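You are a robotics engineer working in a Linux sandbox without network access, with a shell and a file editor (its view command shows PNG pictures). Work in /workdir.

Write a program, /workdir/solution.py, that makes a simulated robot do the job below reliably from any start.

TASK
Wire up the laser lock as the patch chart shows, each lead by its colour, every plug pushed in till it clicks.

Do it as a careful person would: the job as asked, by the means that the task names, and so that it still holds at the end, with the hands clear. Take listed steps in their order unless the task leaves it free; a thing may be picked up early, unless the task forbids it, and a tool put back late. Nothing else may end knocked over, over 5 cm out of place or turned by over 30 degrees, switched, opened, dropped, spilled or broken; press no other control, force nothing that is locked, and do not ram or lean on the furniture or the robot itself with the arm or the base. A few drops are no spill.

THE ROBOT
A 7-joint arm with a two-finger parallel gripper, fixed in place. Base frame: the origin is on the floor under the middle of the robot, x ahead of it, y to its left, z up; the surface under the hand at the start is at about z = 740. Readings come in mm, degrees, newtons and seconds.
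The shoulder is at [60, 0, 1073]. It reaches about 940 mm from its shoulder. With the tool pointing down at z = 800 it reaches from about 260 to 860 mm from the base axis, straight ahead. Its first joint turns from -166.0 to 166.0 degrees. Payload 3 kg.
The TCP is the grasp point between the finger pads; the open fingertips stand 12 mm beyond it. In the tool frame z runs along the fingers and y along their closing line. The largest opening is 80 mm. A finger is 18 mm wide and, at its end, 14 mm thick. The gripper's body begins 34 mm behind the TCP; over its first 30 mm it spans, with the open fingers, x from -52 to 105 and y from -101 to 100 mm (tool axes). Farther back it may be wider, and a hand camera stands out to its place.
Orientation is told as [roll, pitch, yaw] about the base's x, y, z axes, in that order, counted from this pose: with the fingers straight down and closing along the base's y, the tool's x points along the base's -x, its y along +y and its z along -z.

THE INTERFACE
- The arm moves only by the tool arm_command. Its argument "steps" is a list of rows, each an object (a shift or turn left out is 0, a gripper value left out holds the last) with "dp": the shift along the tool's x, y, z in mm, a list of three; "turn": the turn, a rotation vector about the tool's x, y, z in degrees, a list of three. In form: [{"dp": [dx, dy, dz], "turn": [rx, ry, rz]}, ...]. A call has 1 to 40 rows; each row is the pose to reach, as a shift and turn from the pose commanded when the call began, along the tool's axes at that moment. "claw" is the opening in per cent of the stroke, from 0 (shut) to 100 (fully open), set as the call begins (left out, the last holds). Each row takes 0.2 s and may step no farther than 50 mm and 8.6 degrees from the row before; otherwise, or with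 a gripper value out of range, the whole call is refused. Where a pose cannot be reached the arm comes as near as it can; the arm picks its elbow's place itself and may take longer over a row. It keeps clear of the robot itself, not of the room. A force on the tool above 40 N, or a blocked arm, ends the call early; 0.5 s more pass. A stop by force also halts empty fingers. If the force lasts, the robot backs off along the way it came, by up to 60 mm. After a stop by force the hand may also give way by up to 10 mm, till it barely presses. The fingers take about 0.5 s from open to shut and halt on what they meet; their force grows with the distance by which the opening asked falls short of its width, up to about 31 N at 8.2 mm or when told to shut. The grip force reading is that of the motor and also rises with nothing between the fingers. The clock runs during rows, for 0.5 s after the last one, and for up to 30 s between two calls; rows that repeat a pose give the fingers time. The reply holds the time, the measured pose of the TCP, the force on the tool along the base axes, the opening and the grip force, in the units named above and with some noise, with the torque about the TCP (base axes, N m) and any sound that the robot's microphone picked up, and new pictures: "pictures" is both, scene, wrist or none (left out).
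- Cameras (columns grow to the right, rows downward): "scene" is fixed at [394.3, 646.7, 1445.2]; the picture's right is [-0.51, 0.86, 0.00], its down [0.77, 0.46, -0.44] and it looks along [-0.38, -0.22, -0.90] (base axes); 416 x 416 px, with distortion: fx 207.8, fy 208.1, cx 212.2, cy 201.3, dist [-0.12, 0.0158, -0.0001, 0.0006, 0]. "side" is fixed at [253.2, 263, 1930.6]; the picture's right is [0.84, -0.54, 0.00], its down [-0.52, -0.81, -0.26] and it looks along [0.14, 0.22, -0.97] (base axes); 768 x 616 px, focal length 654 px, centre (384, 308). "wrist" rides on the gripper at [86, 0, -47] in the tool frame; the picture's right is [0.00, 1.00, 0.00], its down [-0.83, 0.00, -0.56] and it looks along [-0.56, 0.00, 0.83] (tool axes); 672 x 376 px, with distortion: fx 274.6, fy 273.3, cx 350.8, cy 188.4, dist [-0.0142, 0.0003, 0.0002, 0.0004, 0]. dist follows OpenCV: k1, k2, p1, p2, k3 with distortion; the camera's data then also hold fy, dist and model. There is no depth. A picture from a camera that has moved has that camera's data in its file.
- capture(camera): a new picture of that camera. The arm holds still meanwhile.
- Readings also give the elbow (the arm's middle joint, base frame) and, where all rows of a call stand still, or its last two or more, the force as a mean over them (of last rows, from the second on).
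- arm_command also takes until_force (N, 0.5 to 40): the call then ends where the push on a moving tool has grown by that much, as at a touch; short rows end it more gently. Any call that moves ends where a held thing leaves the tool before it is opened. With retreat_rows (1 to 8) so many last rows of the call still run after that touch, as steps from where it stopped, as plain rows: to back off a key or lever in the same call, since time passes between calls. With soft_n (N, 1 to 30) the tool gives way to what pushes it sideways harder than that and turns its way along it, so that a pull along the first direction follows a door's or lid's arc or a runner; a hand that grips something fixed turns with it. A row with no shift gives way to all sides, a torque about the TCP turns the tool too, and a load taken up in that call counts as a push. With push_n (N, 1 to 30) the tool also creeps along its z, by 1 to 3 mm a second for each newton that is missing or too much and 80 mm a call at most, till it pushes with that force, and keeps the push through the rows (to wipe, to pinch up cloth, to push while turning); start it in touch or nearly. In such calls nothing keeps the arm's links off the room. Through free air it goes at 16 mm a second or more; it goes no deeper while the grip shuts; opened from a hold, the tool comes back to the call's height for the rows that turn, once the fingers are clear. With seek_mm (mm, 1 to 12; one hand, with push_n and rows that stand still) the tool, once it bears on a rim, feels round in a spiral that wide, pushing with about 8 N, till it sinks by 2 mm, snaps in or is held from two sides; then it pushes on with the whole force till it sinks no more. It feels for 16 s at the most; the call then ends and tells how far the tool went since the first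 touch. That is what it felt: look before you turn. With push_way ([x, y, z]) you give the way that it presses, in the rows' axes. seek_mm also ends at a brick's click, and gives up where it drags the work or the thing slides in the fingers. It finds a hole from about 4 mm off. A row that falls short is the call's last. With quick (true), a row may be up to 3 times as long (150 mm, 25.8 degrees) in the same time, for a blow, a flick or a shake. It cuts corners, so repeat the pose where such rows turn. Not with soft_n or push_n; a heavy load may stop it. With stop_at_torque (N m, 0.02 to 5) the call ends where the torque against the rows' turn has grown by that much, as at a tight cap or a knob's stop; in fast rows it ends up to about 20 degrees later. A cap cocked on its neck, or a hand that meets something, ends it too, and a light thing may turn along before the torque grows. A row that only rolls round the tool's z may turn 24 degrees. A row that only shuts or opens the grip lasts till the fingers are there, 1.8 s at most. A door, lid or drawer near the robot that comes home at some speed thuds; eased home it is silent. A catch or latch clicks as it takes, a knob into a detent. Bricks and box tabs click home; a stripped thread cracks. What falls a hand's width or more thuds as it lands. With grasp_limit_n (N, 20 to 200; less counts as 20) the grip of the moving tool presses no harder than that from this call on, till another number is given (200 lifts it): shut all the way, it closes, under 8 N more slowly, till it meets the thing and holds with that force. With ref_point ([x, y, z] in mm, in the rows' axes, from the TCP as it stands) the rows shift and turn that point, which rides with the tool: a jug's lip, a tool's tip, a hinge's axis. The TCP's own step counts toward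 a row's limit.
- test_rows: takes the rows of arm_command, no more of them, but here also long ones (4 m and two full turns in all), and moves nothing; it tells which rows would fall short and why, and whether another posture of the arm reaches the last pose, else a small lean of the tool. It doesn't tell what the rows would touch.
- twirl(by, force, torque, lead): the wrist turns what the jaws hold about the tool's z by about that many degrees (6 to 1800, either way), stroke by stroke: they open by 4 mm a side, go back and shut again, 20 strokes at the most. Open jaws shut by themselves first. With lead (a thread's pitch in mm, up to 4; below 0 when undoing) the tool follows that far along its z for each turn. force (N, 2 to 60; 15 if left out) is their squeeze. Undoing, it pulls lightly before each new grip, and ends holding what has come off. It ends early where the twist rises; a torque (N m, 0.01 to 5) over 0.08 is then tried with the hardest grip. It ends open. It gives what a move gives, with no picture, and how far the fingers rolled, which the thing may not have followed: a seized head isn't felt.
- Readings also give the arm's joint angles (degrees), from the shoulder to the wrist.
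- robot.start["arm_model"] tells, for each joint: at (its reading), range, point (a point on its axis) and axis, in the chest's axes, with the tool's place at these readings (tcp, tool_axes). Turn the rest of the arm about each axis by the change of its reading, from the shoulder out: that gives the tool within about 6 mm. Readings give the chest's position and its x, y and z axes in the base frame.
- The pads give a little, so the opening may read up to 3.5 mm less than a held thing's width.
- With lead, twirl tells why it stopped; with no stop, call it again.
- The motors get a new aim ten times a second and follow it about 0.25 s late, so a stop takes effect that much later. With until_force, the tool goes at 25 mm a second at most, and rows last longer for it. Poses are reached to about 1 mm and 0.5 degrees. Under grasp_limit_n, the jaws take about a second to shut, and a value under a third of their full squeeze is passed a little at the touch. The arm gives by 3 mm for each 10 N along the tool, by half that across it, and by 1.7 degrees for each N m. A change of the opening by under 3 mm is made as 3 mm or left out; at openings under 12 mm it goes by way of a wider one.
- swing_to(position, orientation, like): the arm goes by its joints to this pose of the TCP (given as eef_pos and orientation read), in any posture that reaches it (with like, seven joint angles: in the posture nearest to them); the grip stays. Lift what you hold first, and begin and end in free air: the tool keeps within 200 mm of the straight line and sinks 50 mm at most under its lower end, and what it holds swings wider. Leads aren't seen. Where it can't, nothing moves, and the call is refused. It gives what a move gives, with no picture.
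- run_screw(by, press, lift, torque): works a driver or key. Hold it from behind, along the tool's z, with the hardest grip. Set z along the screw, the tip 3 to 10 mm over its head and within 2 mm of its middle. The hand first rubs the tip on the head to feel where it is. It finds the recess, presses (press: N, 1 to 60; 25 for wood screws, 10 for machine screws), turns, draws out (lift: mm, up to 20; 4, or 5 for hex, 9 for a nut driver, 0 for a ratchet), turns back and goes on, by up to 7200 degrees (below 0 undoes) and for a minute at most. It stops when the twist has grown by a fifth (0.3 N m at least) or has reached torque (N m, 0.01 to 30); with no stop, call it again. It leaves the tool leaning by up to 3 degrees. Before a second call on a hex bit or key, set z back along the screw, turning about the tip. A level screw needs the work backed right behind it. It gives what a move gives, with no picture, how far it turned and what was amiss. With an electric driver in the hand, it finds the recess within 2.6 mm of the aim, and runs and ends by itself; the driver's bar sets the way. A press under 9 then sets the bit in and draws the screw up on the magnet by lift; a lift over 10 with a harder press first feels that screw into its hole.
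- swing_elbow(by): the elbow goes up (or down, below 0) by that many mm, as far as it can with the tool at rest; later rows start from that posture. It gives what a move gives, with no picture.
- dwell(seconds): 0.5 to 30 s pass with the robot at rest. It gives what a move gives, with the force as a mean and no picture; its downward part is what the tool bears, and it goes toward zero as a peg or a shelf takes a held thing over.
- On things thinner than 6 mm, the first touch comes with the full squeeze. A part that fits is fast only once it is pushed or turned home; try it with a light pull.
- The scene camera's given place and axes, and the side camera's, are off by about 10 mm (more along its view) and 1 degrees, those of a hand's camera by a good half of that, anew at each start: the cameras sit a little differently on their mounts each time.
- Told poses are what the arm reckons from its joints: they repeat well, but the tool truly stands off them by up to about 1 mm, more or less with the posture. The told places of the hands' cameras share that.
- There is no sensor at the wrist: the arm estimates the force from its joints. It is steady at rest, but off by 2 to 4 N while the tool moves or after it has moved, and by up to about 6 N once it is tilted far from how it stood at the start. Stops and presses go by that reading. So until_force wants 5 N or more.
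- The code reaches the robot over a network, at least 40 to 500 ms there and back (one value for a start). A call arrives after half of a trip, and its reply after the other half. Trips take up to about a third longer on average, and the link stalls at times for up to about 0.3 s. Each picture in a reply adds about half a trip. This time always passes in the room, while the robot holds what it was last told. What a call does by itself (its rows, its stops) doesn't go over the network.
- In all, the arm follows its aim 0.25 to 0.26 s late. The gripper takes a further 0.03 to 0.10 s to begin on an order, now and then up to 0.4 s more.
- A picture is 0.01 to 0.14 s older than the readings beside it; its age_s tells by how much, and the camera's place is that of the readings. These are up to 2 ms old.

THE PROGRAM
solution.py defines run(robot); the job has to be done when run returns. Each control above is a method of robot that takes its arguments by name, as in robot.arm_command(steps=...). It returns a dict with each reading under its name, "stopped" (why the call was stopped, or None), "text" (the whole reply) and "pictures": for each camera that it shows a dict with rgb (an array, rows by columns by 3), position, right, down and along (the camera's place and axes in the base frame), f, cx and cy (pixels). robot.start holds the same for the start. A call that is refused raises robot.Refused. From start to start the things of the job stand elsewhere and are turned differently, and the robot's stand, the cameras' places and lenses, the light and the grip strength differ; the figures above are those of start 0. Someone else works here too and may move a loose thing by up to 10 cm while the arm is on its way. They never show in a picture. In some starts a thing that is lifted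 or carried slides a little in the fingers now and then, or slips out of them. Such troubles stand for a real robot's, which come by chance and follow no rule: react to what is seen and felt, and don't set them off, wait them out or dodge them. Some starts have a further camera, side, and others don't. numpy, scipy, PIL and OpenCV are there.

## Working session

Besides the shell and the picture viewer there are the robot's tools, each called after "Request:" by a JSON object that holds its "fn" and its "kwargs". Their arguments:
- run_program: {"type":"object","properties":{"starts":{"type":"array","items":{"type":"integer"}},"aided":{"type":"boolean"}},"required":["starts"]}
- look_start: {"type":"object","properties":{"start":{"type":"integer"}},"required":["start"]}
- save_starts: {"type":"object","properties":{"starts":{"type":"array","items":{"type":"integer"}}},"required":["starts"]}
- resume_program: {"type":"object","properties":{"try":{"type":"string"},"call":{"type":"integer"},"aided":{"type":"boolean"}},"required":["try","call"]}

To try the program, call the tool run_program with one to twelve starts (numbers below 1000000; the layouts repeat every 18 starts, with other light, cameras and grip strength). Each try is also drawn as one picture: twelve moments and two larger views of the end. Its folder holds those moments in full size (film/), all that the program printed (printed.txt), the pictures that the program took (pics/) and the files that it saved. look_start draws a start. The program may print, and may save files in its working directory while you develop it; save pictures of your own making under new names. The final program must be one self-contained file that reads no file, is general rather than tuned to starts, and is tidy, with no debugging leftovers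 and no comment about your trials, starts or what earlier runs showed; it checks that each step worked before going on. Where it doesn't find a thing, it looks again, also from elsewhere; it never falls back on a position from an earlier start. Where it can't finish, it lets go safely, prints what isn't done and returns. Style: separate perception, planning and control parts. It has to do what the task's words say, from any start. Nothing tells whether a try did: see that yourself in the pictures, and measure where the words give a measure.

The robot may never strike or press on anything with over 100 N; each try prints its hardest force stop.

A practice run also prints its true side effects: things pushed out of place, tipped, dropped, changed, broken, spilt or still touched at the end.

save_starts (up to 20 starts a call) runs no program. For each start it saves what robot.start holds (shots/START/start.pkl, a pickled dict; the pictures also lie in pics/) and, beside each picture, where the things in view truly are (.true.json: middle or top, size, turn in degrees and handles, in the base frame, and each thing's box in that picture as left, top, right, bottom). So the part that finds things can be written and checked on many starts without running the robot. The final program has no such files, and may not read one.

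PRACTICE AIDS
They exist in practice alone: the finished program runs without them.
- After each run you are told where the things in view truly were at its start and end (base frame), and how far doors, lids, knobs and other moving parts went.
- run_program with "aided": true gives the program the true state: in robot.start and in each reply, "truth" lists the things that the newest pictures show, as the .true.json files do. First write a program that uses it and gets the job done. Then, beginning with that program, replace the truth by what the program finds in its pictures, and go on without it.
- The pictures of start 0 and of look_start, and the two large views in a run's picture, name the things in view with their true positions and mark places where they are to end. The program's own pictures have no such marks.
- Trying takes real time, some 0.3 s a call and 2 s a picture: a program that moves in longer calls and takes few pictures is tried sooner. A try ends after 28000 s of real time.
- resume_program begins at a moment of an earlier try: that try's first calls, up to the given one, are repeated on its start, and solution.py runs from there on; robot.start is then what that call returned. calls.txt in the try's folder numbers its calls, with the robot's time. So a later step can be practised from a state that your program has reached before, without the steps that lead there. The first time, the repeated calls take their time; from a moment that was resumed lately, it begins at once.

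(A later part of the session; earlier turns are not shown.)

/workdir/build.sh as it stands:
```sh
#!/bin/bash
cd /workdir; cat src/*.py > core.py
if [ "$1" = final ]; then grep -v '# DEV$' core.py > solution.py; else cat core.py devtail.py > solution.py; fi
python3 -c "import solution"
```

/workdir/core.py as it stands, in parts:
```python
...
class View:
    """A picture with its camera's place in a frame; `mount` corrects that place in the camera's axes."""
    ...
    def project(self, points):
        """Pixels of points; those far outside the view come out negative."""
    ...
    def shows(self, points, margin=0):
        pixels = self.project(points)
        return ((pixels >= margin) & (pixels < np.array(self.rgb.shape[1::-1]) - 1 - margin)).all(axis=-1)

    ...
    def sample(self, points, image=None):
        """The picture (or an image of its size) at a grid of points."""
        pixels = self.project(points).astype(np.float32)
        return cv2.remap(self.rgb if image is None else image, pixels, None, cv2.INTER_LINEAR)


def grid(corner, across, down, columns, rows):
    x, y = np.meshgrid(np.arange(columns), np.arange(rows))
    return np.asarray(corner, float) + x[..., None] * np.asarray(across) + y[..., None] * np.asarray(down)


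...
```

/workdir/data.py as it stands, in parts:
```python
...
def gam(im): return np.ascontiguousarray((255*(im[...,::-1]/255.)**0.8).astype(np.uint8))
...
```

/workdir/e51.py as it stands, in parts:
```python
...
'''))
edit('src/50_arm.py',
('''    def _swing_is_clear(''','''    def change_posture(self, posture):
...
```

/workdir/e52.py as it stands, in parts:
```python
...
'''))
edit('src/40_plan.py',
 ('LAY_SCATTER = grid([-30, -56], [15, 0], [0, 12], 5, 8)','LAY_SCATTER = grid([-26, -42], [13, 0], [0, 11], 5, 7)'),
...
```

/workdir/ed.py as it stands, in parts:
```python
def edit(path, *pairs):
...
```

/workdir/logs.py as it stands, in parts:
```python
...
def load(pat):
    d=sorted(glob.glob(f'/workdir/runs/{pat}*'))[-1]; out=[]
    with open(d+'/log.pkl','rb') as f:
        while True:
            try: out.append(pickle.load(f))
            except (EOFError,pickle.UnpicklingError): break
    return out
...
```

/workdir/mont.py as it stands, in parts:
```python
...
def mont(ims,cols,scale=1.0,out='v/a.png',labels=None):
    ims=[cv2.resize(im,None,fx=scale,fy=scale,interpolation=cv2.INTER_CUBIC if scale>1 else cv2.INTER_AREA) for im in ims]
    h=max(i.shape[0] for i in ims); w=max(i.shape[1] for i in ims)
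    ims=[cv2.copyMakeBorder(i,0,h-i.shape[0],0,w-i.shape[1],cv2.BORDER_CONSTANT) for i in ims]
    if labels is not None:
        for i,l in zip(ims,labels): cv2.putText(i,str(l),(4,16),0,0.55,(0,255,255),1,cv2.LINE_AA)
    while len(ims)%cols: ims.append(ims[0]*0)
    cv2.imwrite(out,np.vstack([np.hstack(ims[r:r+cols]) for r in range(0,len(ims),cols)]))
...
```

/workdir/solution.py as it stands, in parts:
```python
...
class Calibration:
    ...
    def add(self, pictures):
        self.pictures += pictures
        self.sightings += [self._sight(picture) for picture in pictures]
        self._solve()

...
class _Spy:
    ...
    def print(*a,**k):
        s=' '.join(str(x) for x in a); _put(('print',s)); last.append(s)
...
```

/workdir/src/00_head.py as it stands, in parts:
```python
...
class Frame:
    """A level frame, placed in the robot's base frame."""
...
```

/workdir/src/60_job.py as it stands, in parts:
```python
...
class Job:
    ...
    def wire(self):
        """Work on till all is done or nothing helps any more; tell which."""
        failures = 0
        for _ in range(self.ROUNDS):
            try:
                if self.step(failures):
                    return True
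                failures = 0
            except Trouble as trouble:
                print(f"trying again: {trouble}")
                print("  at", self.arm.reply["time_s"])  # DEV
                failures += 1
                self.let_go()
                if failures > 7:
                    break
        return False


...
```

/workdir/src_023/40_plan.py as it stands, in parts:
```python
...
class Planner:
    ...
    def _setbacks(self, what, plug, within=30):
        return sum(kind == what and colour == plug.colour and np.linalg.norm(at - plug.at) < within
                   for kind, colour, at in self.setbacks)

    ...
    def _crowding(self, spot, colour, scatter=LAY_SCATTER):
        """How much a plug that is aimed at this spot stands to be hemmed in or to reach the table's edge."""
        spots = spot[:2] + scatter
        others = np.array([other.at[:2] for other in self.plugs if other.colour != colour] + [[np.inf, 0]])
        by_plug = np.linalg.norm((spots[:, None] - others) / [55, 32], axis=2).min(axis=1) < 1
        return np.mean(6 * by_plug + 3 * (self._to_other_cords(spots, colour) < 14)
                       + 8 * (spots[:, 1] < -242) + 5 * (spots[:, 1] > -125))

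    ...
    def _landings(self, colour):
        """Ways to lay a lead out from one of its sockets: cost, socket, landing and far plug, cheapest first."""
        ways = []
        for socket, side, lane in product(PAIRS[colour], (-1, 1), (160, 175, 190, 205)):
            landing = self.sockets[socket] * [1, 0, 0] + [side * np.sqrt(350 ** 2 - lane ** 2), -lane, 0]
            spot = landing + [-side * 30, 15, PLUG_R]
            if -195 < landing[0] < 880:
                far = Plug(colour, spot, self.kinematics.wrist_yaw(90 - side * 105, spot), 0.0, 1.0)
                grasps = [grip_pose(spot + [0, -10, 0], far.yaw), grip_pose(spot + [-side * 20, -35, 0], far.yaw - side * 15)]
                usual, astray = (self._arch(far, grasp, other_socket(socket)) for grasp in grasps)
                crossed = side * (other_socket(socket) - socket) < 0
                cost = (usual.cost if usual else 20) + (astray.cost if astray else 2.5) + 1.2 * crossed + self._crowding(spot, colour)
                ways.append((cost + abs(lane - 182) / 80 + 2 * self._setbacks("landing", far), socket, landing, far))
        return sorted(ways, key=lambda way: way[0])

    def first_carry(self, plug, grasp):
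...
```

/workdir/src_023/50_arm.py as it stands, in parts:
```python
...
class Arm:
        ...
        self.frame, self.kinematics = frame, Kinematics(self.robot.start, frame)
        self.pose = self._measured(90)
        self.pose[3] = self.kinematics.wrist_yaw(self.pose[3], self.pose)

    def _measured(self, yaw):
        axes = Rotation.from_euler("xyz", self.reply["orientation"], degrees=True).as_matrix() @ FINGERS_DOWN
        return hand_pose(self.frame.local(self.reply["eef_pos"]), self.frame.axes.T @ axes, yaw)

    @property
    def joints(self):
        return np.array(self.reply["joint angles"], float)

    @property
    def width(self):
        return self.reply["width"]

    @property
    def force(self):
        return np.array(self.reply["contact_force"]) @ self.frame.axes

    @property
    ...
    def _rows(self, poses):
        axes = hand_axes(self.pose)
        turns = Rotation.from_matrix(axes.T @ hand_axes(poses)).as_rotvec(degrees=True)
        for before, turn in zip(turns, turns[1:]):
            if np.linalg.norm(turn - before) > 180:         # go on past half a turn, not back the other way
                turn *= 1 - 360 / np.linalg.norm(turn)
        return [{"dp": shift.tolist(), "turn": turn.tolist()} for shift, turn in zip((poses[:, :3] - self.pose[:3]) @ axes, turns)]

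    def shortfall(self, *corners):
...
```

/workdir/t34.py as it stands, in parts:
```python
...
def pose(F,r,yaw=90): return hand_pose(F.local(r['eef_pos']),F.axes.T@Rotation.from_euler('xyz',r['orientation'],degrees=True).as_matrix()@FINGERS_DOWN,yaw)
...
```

View /workdir/v/a.png

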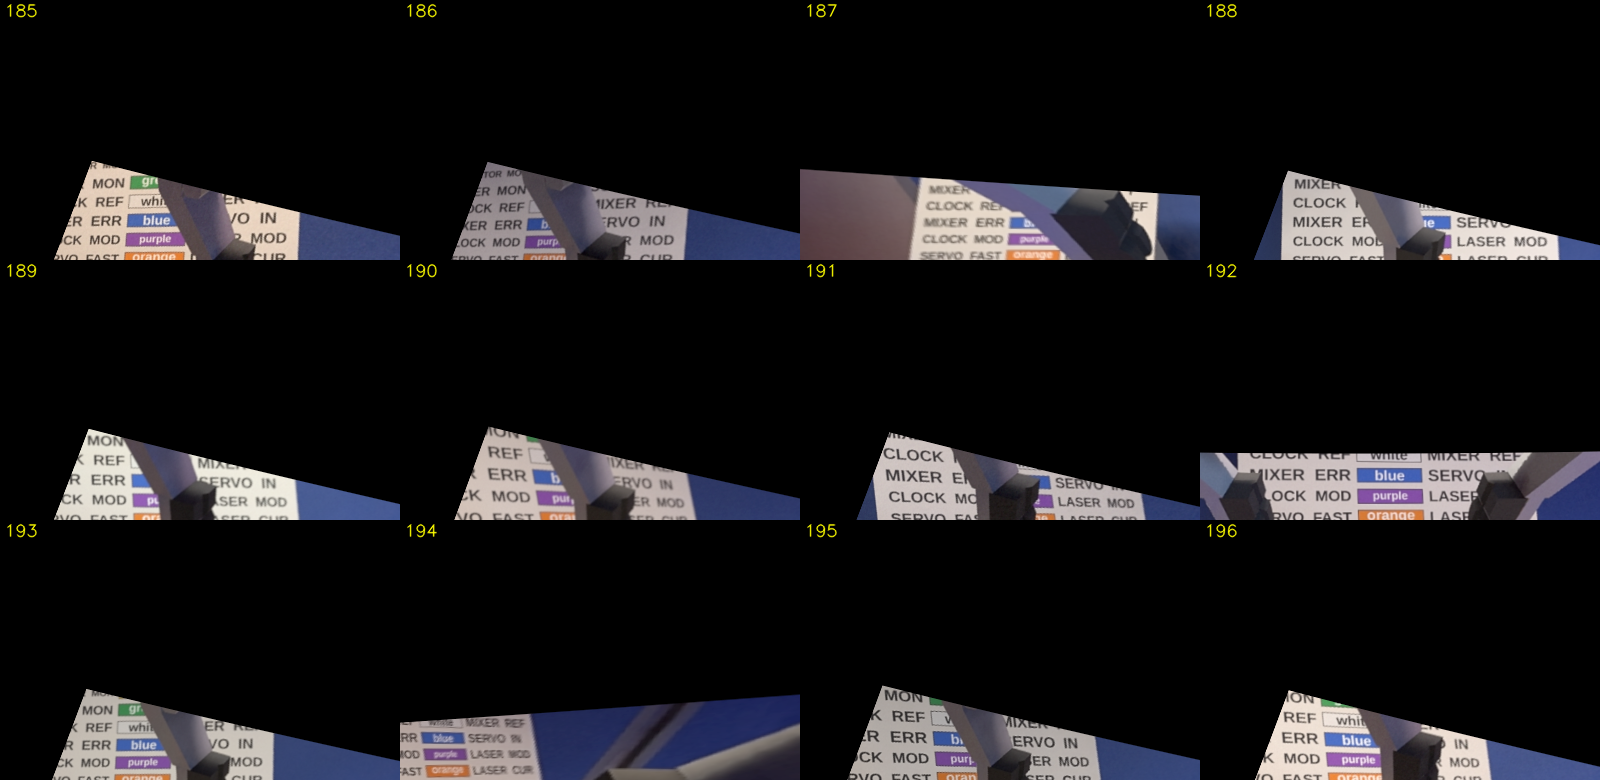

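```bash
cd /workdir && sed -n '/    def rake(self, rake)/,/# ---- the whole/p' src/60_job.py | sed -n 12,22p && cat logs.py && cat > chart.py <<'EOF'
# rectified chart from the best start picture of each start of a run
from data import *
from mont import mont
import glob,sys
ims=[];lab=[]
for d in sorted(glob.glob(f'runs/{sys.argv[1]}*')):
    L=load(d[5:]); o,y,m,S=[e[2] for e in L if e[0]=='note' and e[1]=='cal'][0]; F=Frame(o,y)
    G=grid([348-260,125+0.5*330+20,330],[1.3,0,0],[0,-0.5*1.0,-1.0],400,260)
    st=[e[1] for e in L if e[0]=='start'][0]; best=None
    for c,p in st['pictures'].items():
        p=dict(p); p['rgb']=cv2.imdecode(p['rgb'],1); V=View(p,F)
        a,b=V.project(G[0,200]),V.project(G[-1,200])
        s=V.shows(G[::10,::10]).mean()*np.linalg.norm(a-b)*(V.eye[1]<G[130,200,1])
        if best is None or s>best[0]: best=(s,V,c)
    ims.append(gam(best[1].sample(G))); lab.append(d[-3:]+best[2])
mont(ims,4,1.0,labels=lab)
EOF
python3 chart.py 023
```

```text
            raise Trouble(f"the arm would not get behind the {plug.colour} plug")
        arm.move(at_height(rake.start, 130), rest=1, opening=rake.opening)
        if not arm.move(shifted(rake.start, 16 * UP), step=5, rest=1, until_force=8):
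            raise Trouble(f"the finger met something on its way behind the {plug.colour} plug")
        arm.move(rake.start, step=3, until_force=8)
        print("  rake", plug.colour, rake.on_cord, plug.at.round(), round(plug.yaw), rake.opening, rake.start.round(), rake.stroke[1][:2].round(), (arm.pose - rake.start)[:3].round(1))  # DEV
        stuck = max(0.0, arm.pose[2] - rake.start[2])
        arm.move(*[shifted(pose, stuck * UP) for pose in rake.stroke], step=5, turn=2, until_force=12)
        arm.move(shifted(arm.pose, [0, 6, 0]), shifted(arm.pose, [0, 14, 25]), at_height(arm.pose, 150))

    # ---- the whole
import pickle,glob,cv2,numpy as np
def load(pat):
    d=sorted(glob.glob(f'/workdir/runs/{pat}*'))[-1]; out=[]
    with open(d+'/log.pkl','rb') as f:
        while True:
            try: out.append(pickle.load(f))
            except (EOFError,pickle.UnpicklingError): break
    return out
def pic(r,c='wrist'):
    p=dict(r['pictures'][c]); p['rgb']=cv2.imdecode(p['rgb'],1); return p
```

View /workdir/v/a.png

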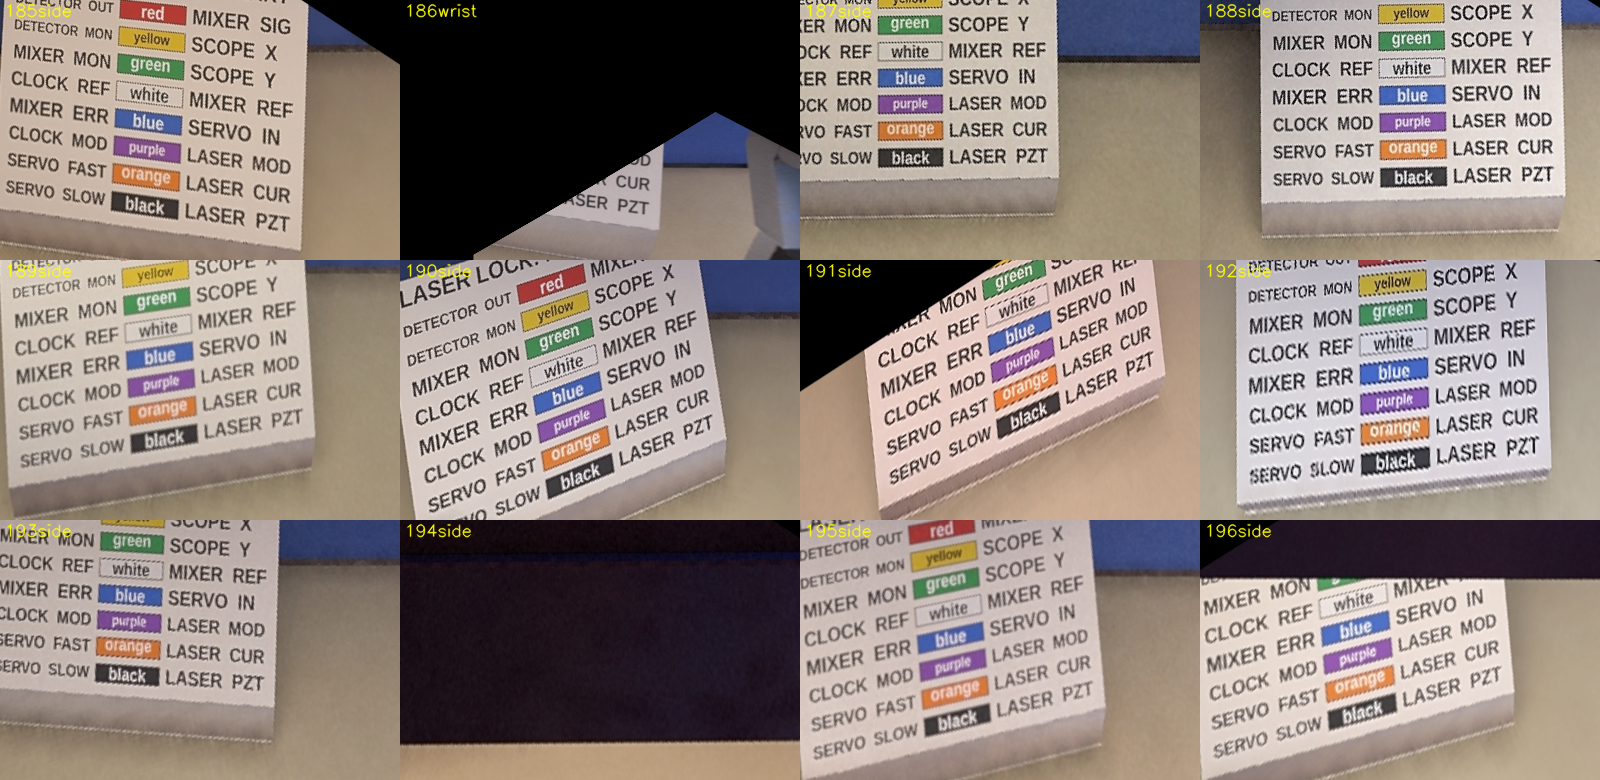

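```bash
cd /workdir && ./build.sh final && wc -l solution.py && python3 - <<'EOF'
import ast,re,collections
src=open('solution.py').read(); t=ast.parse(src)
defs=set()
for n in ast.walk(t):
    if isinstance(n,(ast.FunctionDef,ast.ClassDef)): defs.add(n.name)
    if isinstance(n,(ast.Import,ast.ImportFrom)): defs|={(a.asname or a.name) for a in n.names}
    if isinstance(n,ast.Name) and isinstance(n.ctx,ast.Store): defs.add(n.id)
    if isinstance(n,ast.Attribute) and isinstance(n.ctx,ast.Store): defs.add(n.attr)
used={n.id for n in ast.walk(t) if isinstance(n,ast.Name) and isinstance(n.ctx,ast.Load)}|{n.attr for n in ast.walk(t) if isinstance(n,ast.Attribute) and isinstance(n.ctx,ast.Load)}
print('unused:',sorted(defs-used))
for f in ast.walk(t):
    if isinstance(f,ast.FunctionDef):
        st={n.id for n in ast.walk(f) if isinstance(n,ast.Name) and isinstance(n.ctx,ast.Store)}|{a.arg for a in f.args.args}
        ld={n.id for n in ast.walk(f) if isinstance(n,ast.Name) and isinstance(n.ctx,ast.Load)}
        if st-ld-{'_','self'}: print(f.name,st-ld-{'_','self'})
print('long lines',[(i+1,len(l)) for i,l in enumerate(src.split('\n')) if len(l)>130])
EOF
grep -n "print(\|open(\|truth\|note(\|DEV\|start [0-9]\|trial" solution.py; sed -n '/^class Job/,/def find_bench/p;/    def pick(self/,/def centring/p' solution.py
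```

```text
1742 solution.py
unused: ['_', '__init__', 'force', 'run']
long lines [(962, 134), (1237, 131)]
1564:                print(f"{colour} plug clicked into {list(SOCKETS)[carry.socket]}")
1619:        print(f"the {colour} lead comes out again, as it shuts another one in")
1699:            print("a plug was heard coming out")
1723:                print(f"trying again: {trouble}")
1736:            print("all eight leads are in, and every plug has clicked")
1739:        print(f"stopped: {trouble}")
1741:    print("not plugged in:", ", ".join(name for socket, name in enumerate(SOCKETS) if socket not in filled) or "none")
1742:    print("not checked:", ", ".join(list(SOCKETS)[socket] for socket in sorted(job.unsure & filled)) or "none")
class Job:
    """Looks, plans and acts, one plug at a time, till every socket is filled."""

    ROUNDS = 70
    SAG = 1.3                                   # the hand sinks by this much as it pushes
    PIN_SEARCH = (0, 3, -3, 5.5, -5.5, -8)      # lifts that bring the pin of a plug held askew to its hole

    def __init__(self, robot):
        self.robot, self.arm = robot, Arm(robot)
        self.calibration = self.planner = None
        self.overviews = []                     # the table views of the last survey
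        self.far_plugs = {}                     # where the loose plug of a half-plugged lead should lie
        self.unsure = set()                     # filled sockets whose plugs may have been tugged

    # ---- finding the boxes

    def find_bench(self):
    def pick(self, carry):
        """Take a plug from the table."""
        arm = self.arm
        self.planner.note_setback("grasp", carry.plug)
        arm.travel(hover_poses(carry.grasp)[0], carry.posture)
        high, plug = self.find_again(carry.plug)
        grasp = self.grasp_for(plug, carry)
        if not self.reaches(grasp, *carry.path[:None if carry.second_posture is None else ARCH]):
            self.planner.setbacks.pop()
            raise Trouble(f"the arm would not get through with the {plug.colour} plug")
        arm.move(at_height(grasp, 130), opening=GRIP_OPENING)
        if not arm.move(hover_poses(grasp)[1], rest=1, pictures="wrist"):
            raise Trouble("the hand met something on its way down")
        low = self.table_view(arm.reply["pictures"]["wrist"])
        unmoved = np.linalg.norm(plug.at - carry.plug.at) < 7
        over = sorted(self.overviews, key=lambda view: np.linalg.norm(view.view.eye - plug.at))[:int(unmoved)]
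        plug = measure_plug([high, low] + over, plug)
        if plug.quality < 0.15:
            raise Trouble(f"the {plug.colour} plug has moved or is covered")
        if plug.at[2] < PLUG_R + 1.2 and abs(plug.pitch) < 4:
            plug = plug._replace(at=np.r_[plug.at[:2], PLUG_R], pitch=0.0)
        grasp = self.grasp_for(plug, carry)
        arm.move(shifted(grasp, 16 * UP), rest=1)
        arm.move(grasp, step=3, until_force=10)
        if arm.pose[2] > grasp[2] + 1.5 or np.linalg.norm(arm.pose[:2] - grasp[:2]) > 3:
            raise Trouble(f"the fingers did not get down to the {plug.colour} plug")
        arm.grip(0)
        if not arm.holding or arm.width < 10.6:
            raise Trouble(f"the fingers did not close on the {plug.colour} plug alone")
        self.planner.setbacks.pop()

    def carry_along(self, *corners, slack=30.0, **options):
        arrived = self.arm.move(*corners, slack=slack, **options)
        if not self.arm.holding:
            raise Trouble("the plug slipped out of the fingers")
        if not arrived:
            raise Trouble("the arm did not get through with the plug")

    def lay_out(self, path):
        """Lift a lead till it hangs, still its far plug by two dabs on the table, and draw the lead out."""
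        self.carry_along(*path[:2], step=22, ramp=6)
        self.carry_along(path[2], step=30, ramp=6, rest=1)
        self.carry_along(path[3], step=15, ramp=2, rest=3)
        self.carry_along(shifted(path[3], 15 * UP), step=1.2)
        self.carry_along(path[3], step=3, rest=2)
        self.carry_along(*path[4:], step=18, ramp=2)

    def centring(self, socket):
```

```bash
cd /workdir && sed -n '962p;1237p' solution.py; python3 - <<'EOF'
from ed import edit
edit('src/50_arm.py',
('''    @property
    def force(self):
        return np.array(self.reply["contact_force"]) @ self.frame.axes

''','''    force = property(lambda self: np.array(self.reply["contact_force"]) @ self.frame.axes)  # DEV
'''),
('''        return [{"dp": shift.tolist(), "turn": turn.tolist()} for shift, turn in zip((poses[:, :3] - self.pose[:3]) @ axes, turns)]
''','''        shifts = (poses[:, :3] - self.pose[:3]) @ axes
        return [{"dp": shift.tolist(), "turn": turn.tolist()} for shift, turn in zip(shifts, turns)]
'''))
edit('src/40_plan.py',
('''                cost = (usual.cost if usual else 20) + (astray.cost if astray else 2.5) + 1.2 * crossed + self._crowding(spot, colour)
                ways.append((cost + abs(lane - 182) / 80 + 2 * self._setbacks("landing", far), socket, landing, far))
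''','''                cost = (usual.cost if usual else 20) + (astray.cost if astray else 2.5) + 1.2 * crossed
                cost += self._crowding(spot, colour) + abs(lane - 182) / 80 + 2 * self._setbacks("landing", far)
                ways.append((cost, socket, landing, far))
'''))
edit('src/60_job.py',
('''            except Trouble as trouble:
                print(f"trying again''','''            except (Trouble, self.robot.Refused) as trouble:
                print(f"trying again'''),
('''    except Trouble as trouble:
        print(f"stopped''','''    except (Trouble, robot.Refused) as trouble:
        print(f"stopped'''))
EOF
./build.sh final && awk 'length>130' solution.py; rm -rf src_024; cp -r src src_024; cp solution.py final_024.py; sed -n '/^class Arm/,/def heard/p' solution.py; md5sum solution.py
```

```text
                cost = (usual.cost if usual else 20) + (astray.cost if astray else 2.5) + 1.2 * crossed + self._crowding(spot, colour)
        return [{"dp": shift.tolist(), "turn": turn.tolist()} for shift, turn in zip((poses[:, :3] - self.pose[:3]) @ axes, turns)]
class Arm:
    """Moves the hand through poses given in a frame."""

    SAFE_H = 250

    def __init__(self, robot):
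        self.robot, self.reply, self.opening = robot, robot.start, 80.0
        self.frame = self.kinematics = self.pose = None
        self.pops = 0                           # how often a plug was heard coming out of a socket
        self.use_frame(Frame())

    def use_frame(self, frame):
        self.frame, self.kinematics = frame, Kinematics(self.robot.start, frame)
        self.pose = self._measured(90)
        self.pose[3] = self.kinematics.wrist_yaw(self.pose[3], self.pose)

    def _measured(self, yaw):
        axes = Rotation.from_euler("xyz", self.reply["orientation"], degrees=True).as_matrix() @ FINGERS_DOWN
        return hand_pose(self.frame.local(self.reply["eef_pos"]), self.frame.axes.T @ axes, yaw)

    @property
    def joints(self):
        return np.array(self.reply["joint angles"], float)

    @property
    def width(self):
        return self.reply["width"]

    @property
    def holding(self):
        """Whether the fingers are shut on something as thick as a plug."""
        return self.opening == 0 and 9 < self.width < 13.6

    def heard(self, sound):
7eead22c41da910522bbea2357b5c63e  solution.py
```

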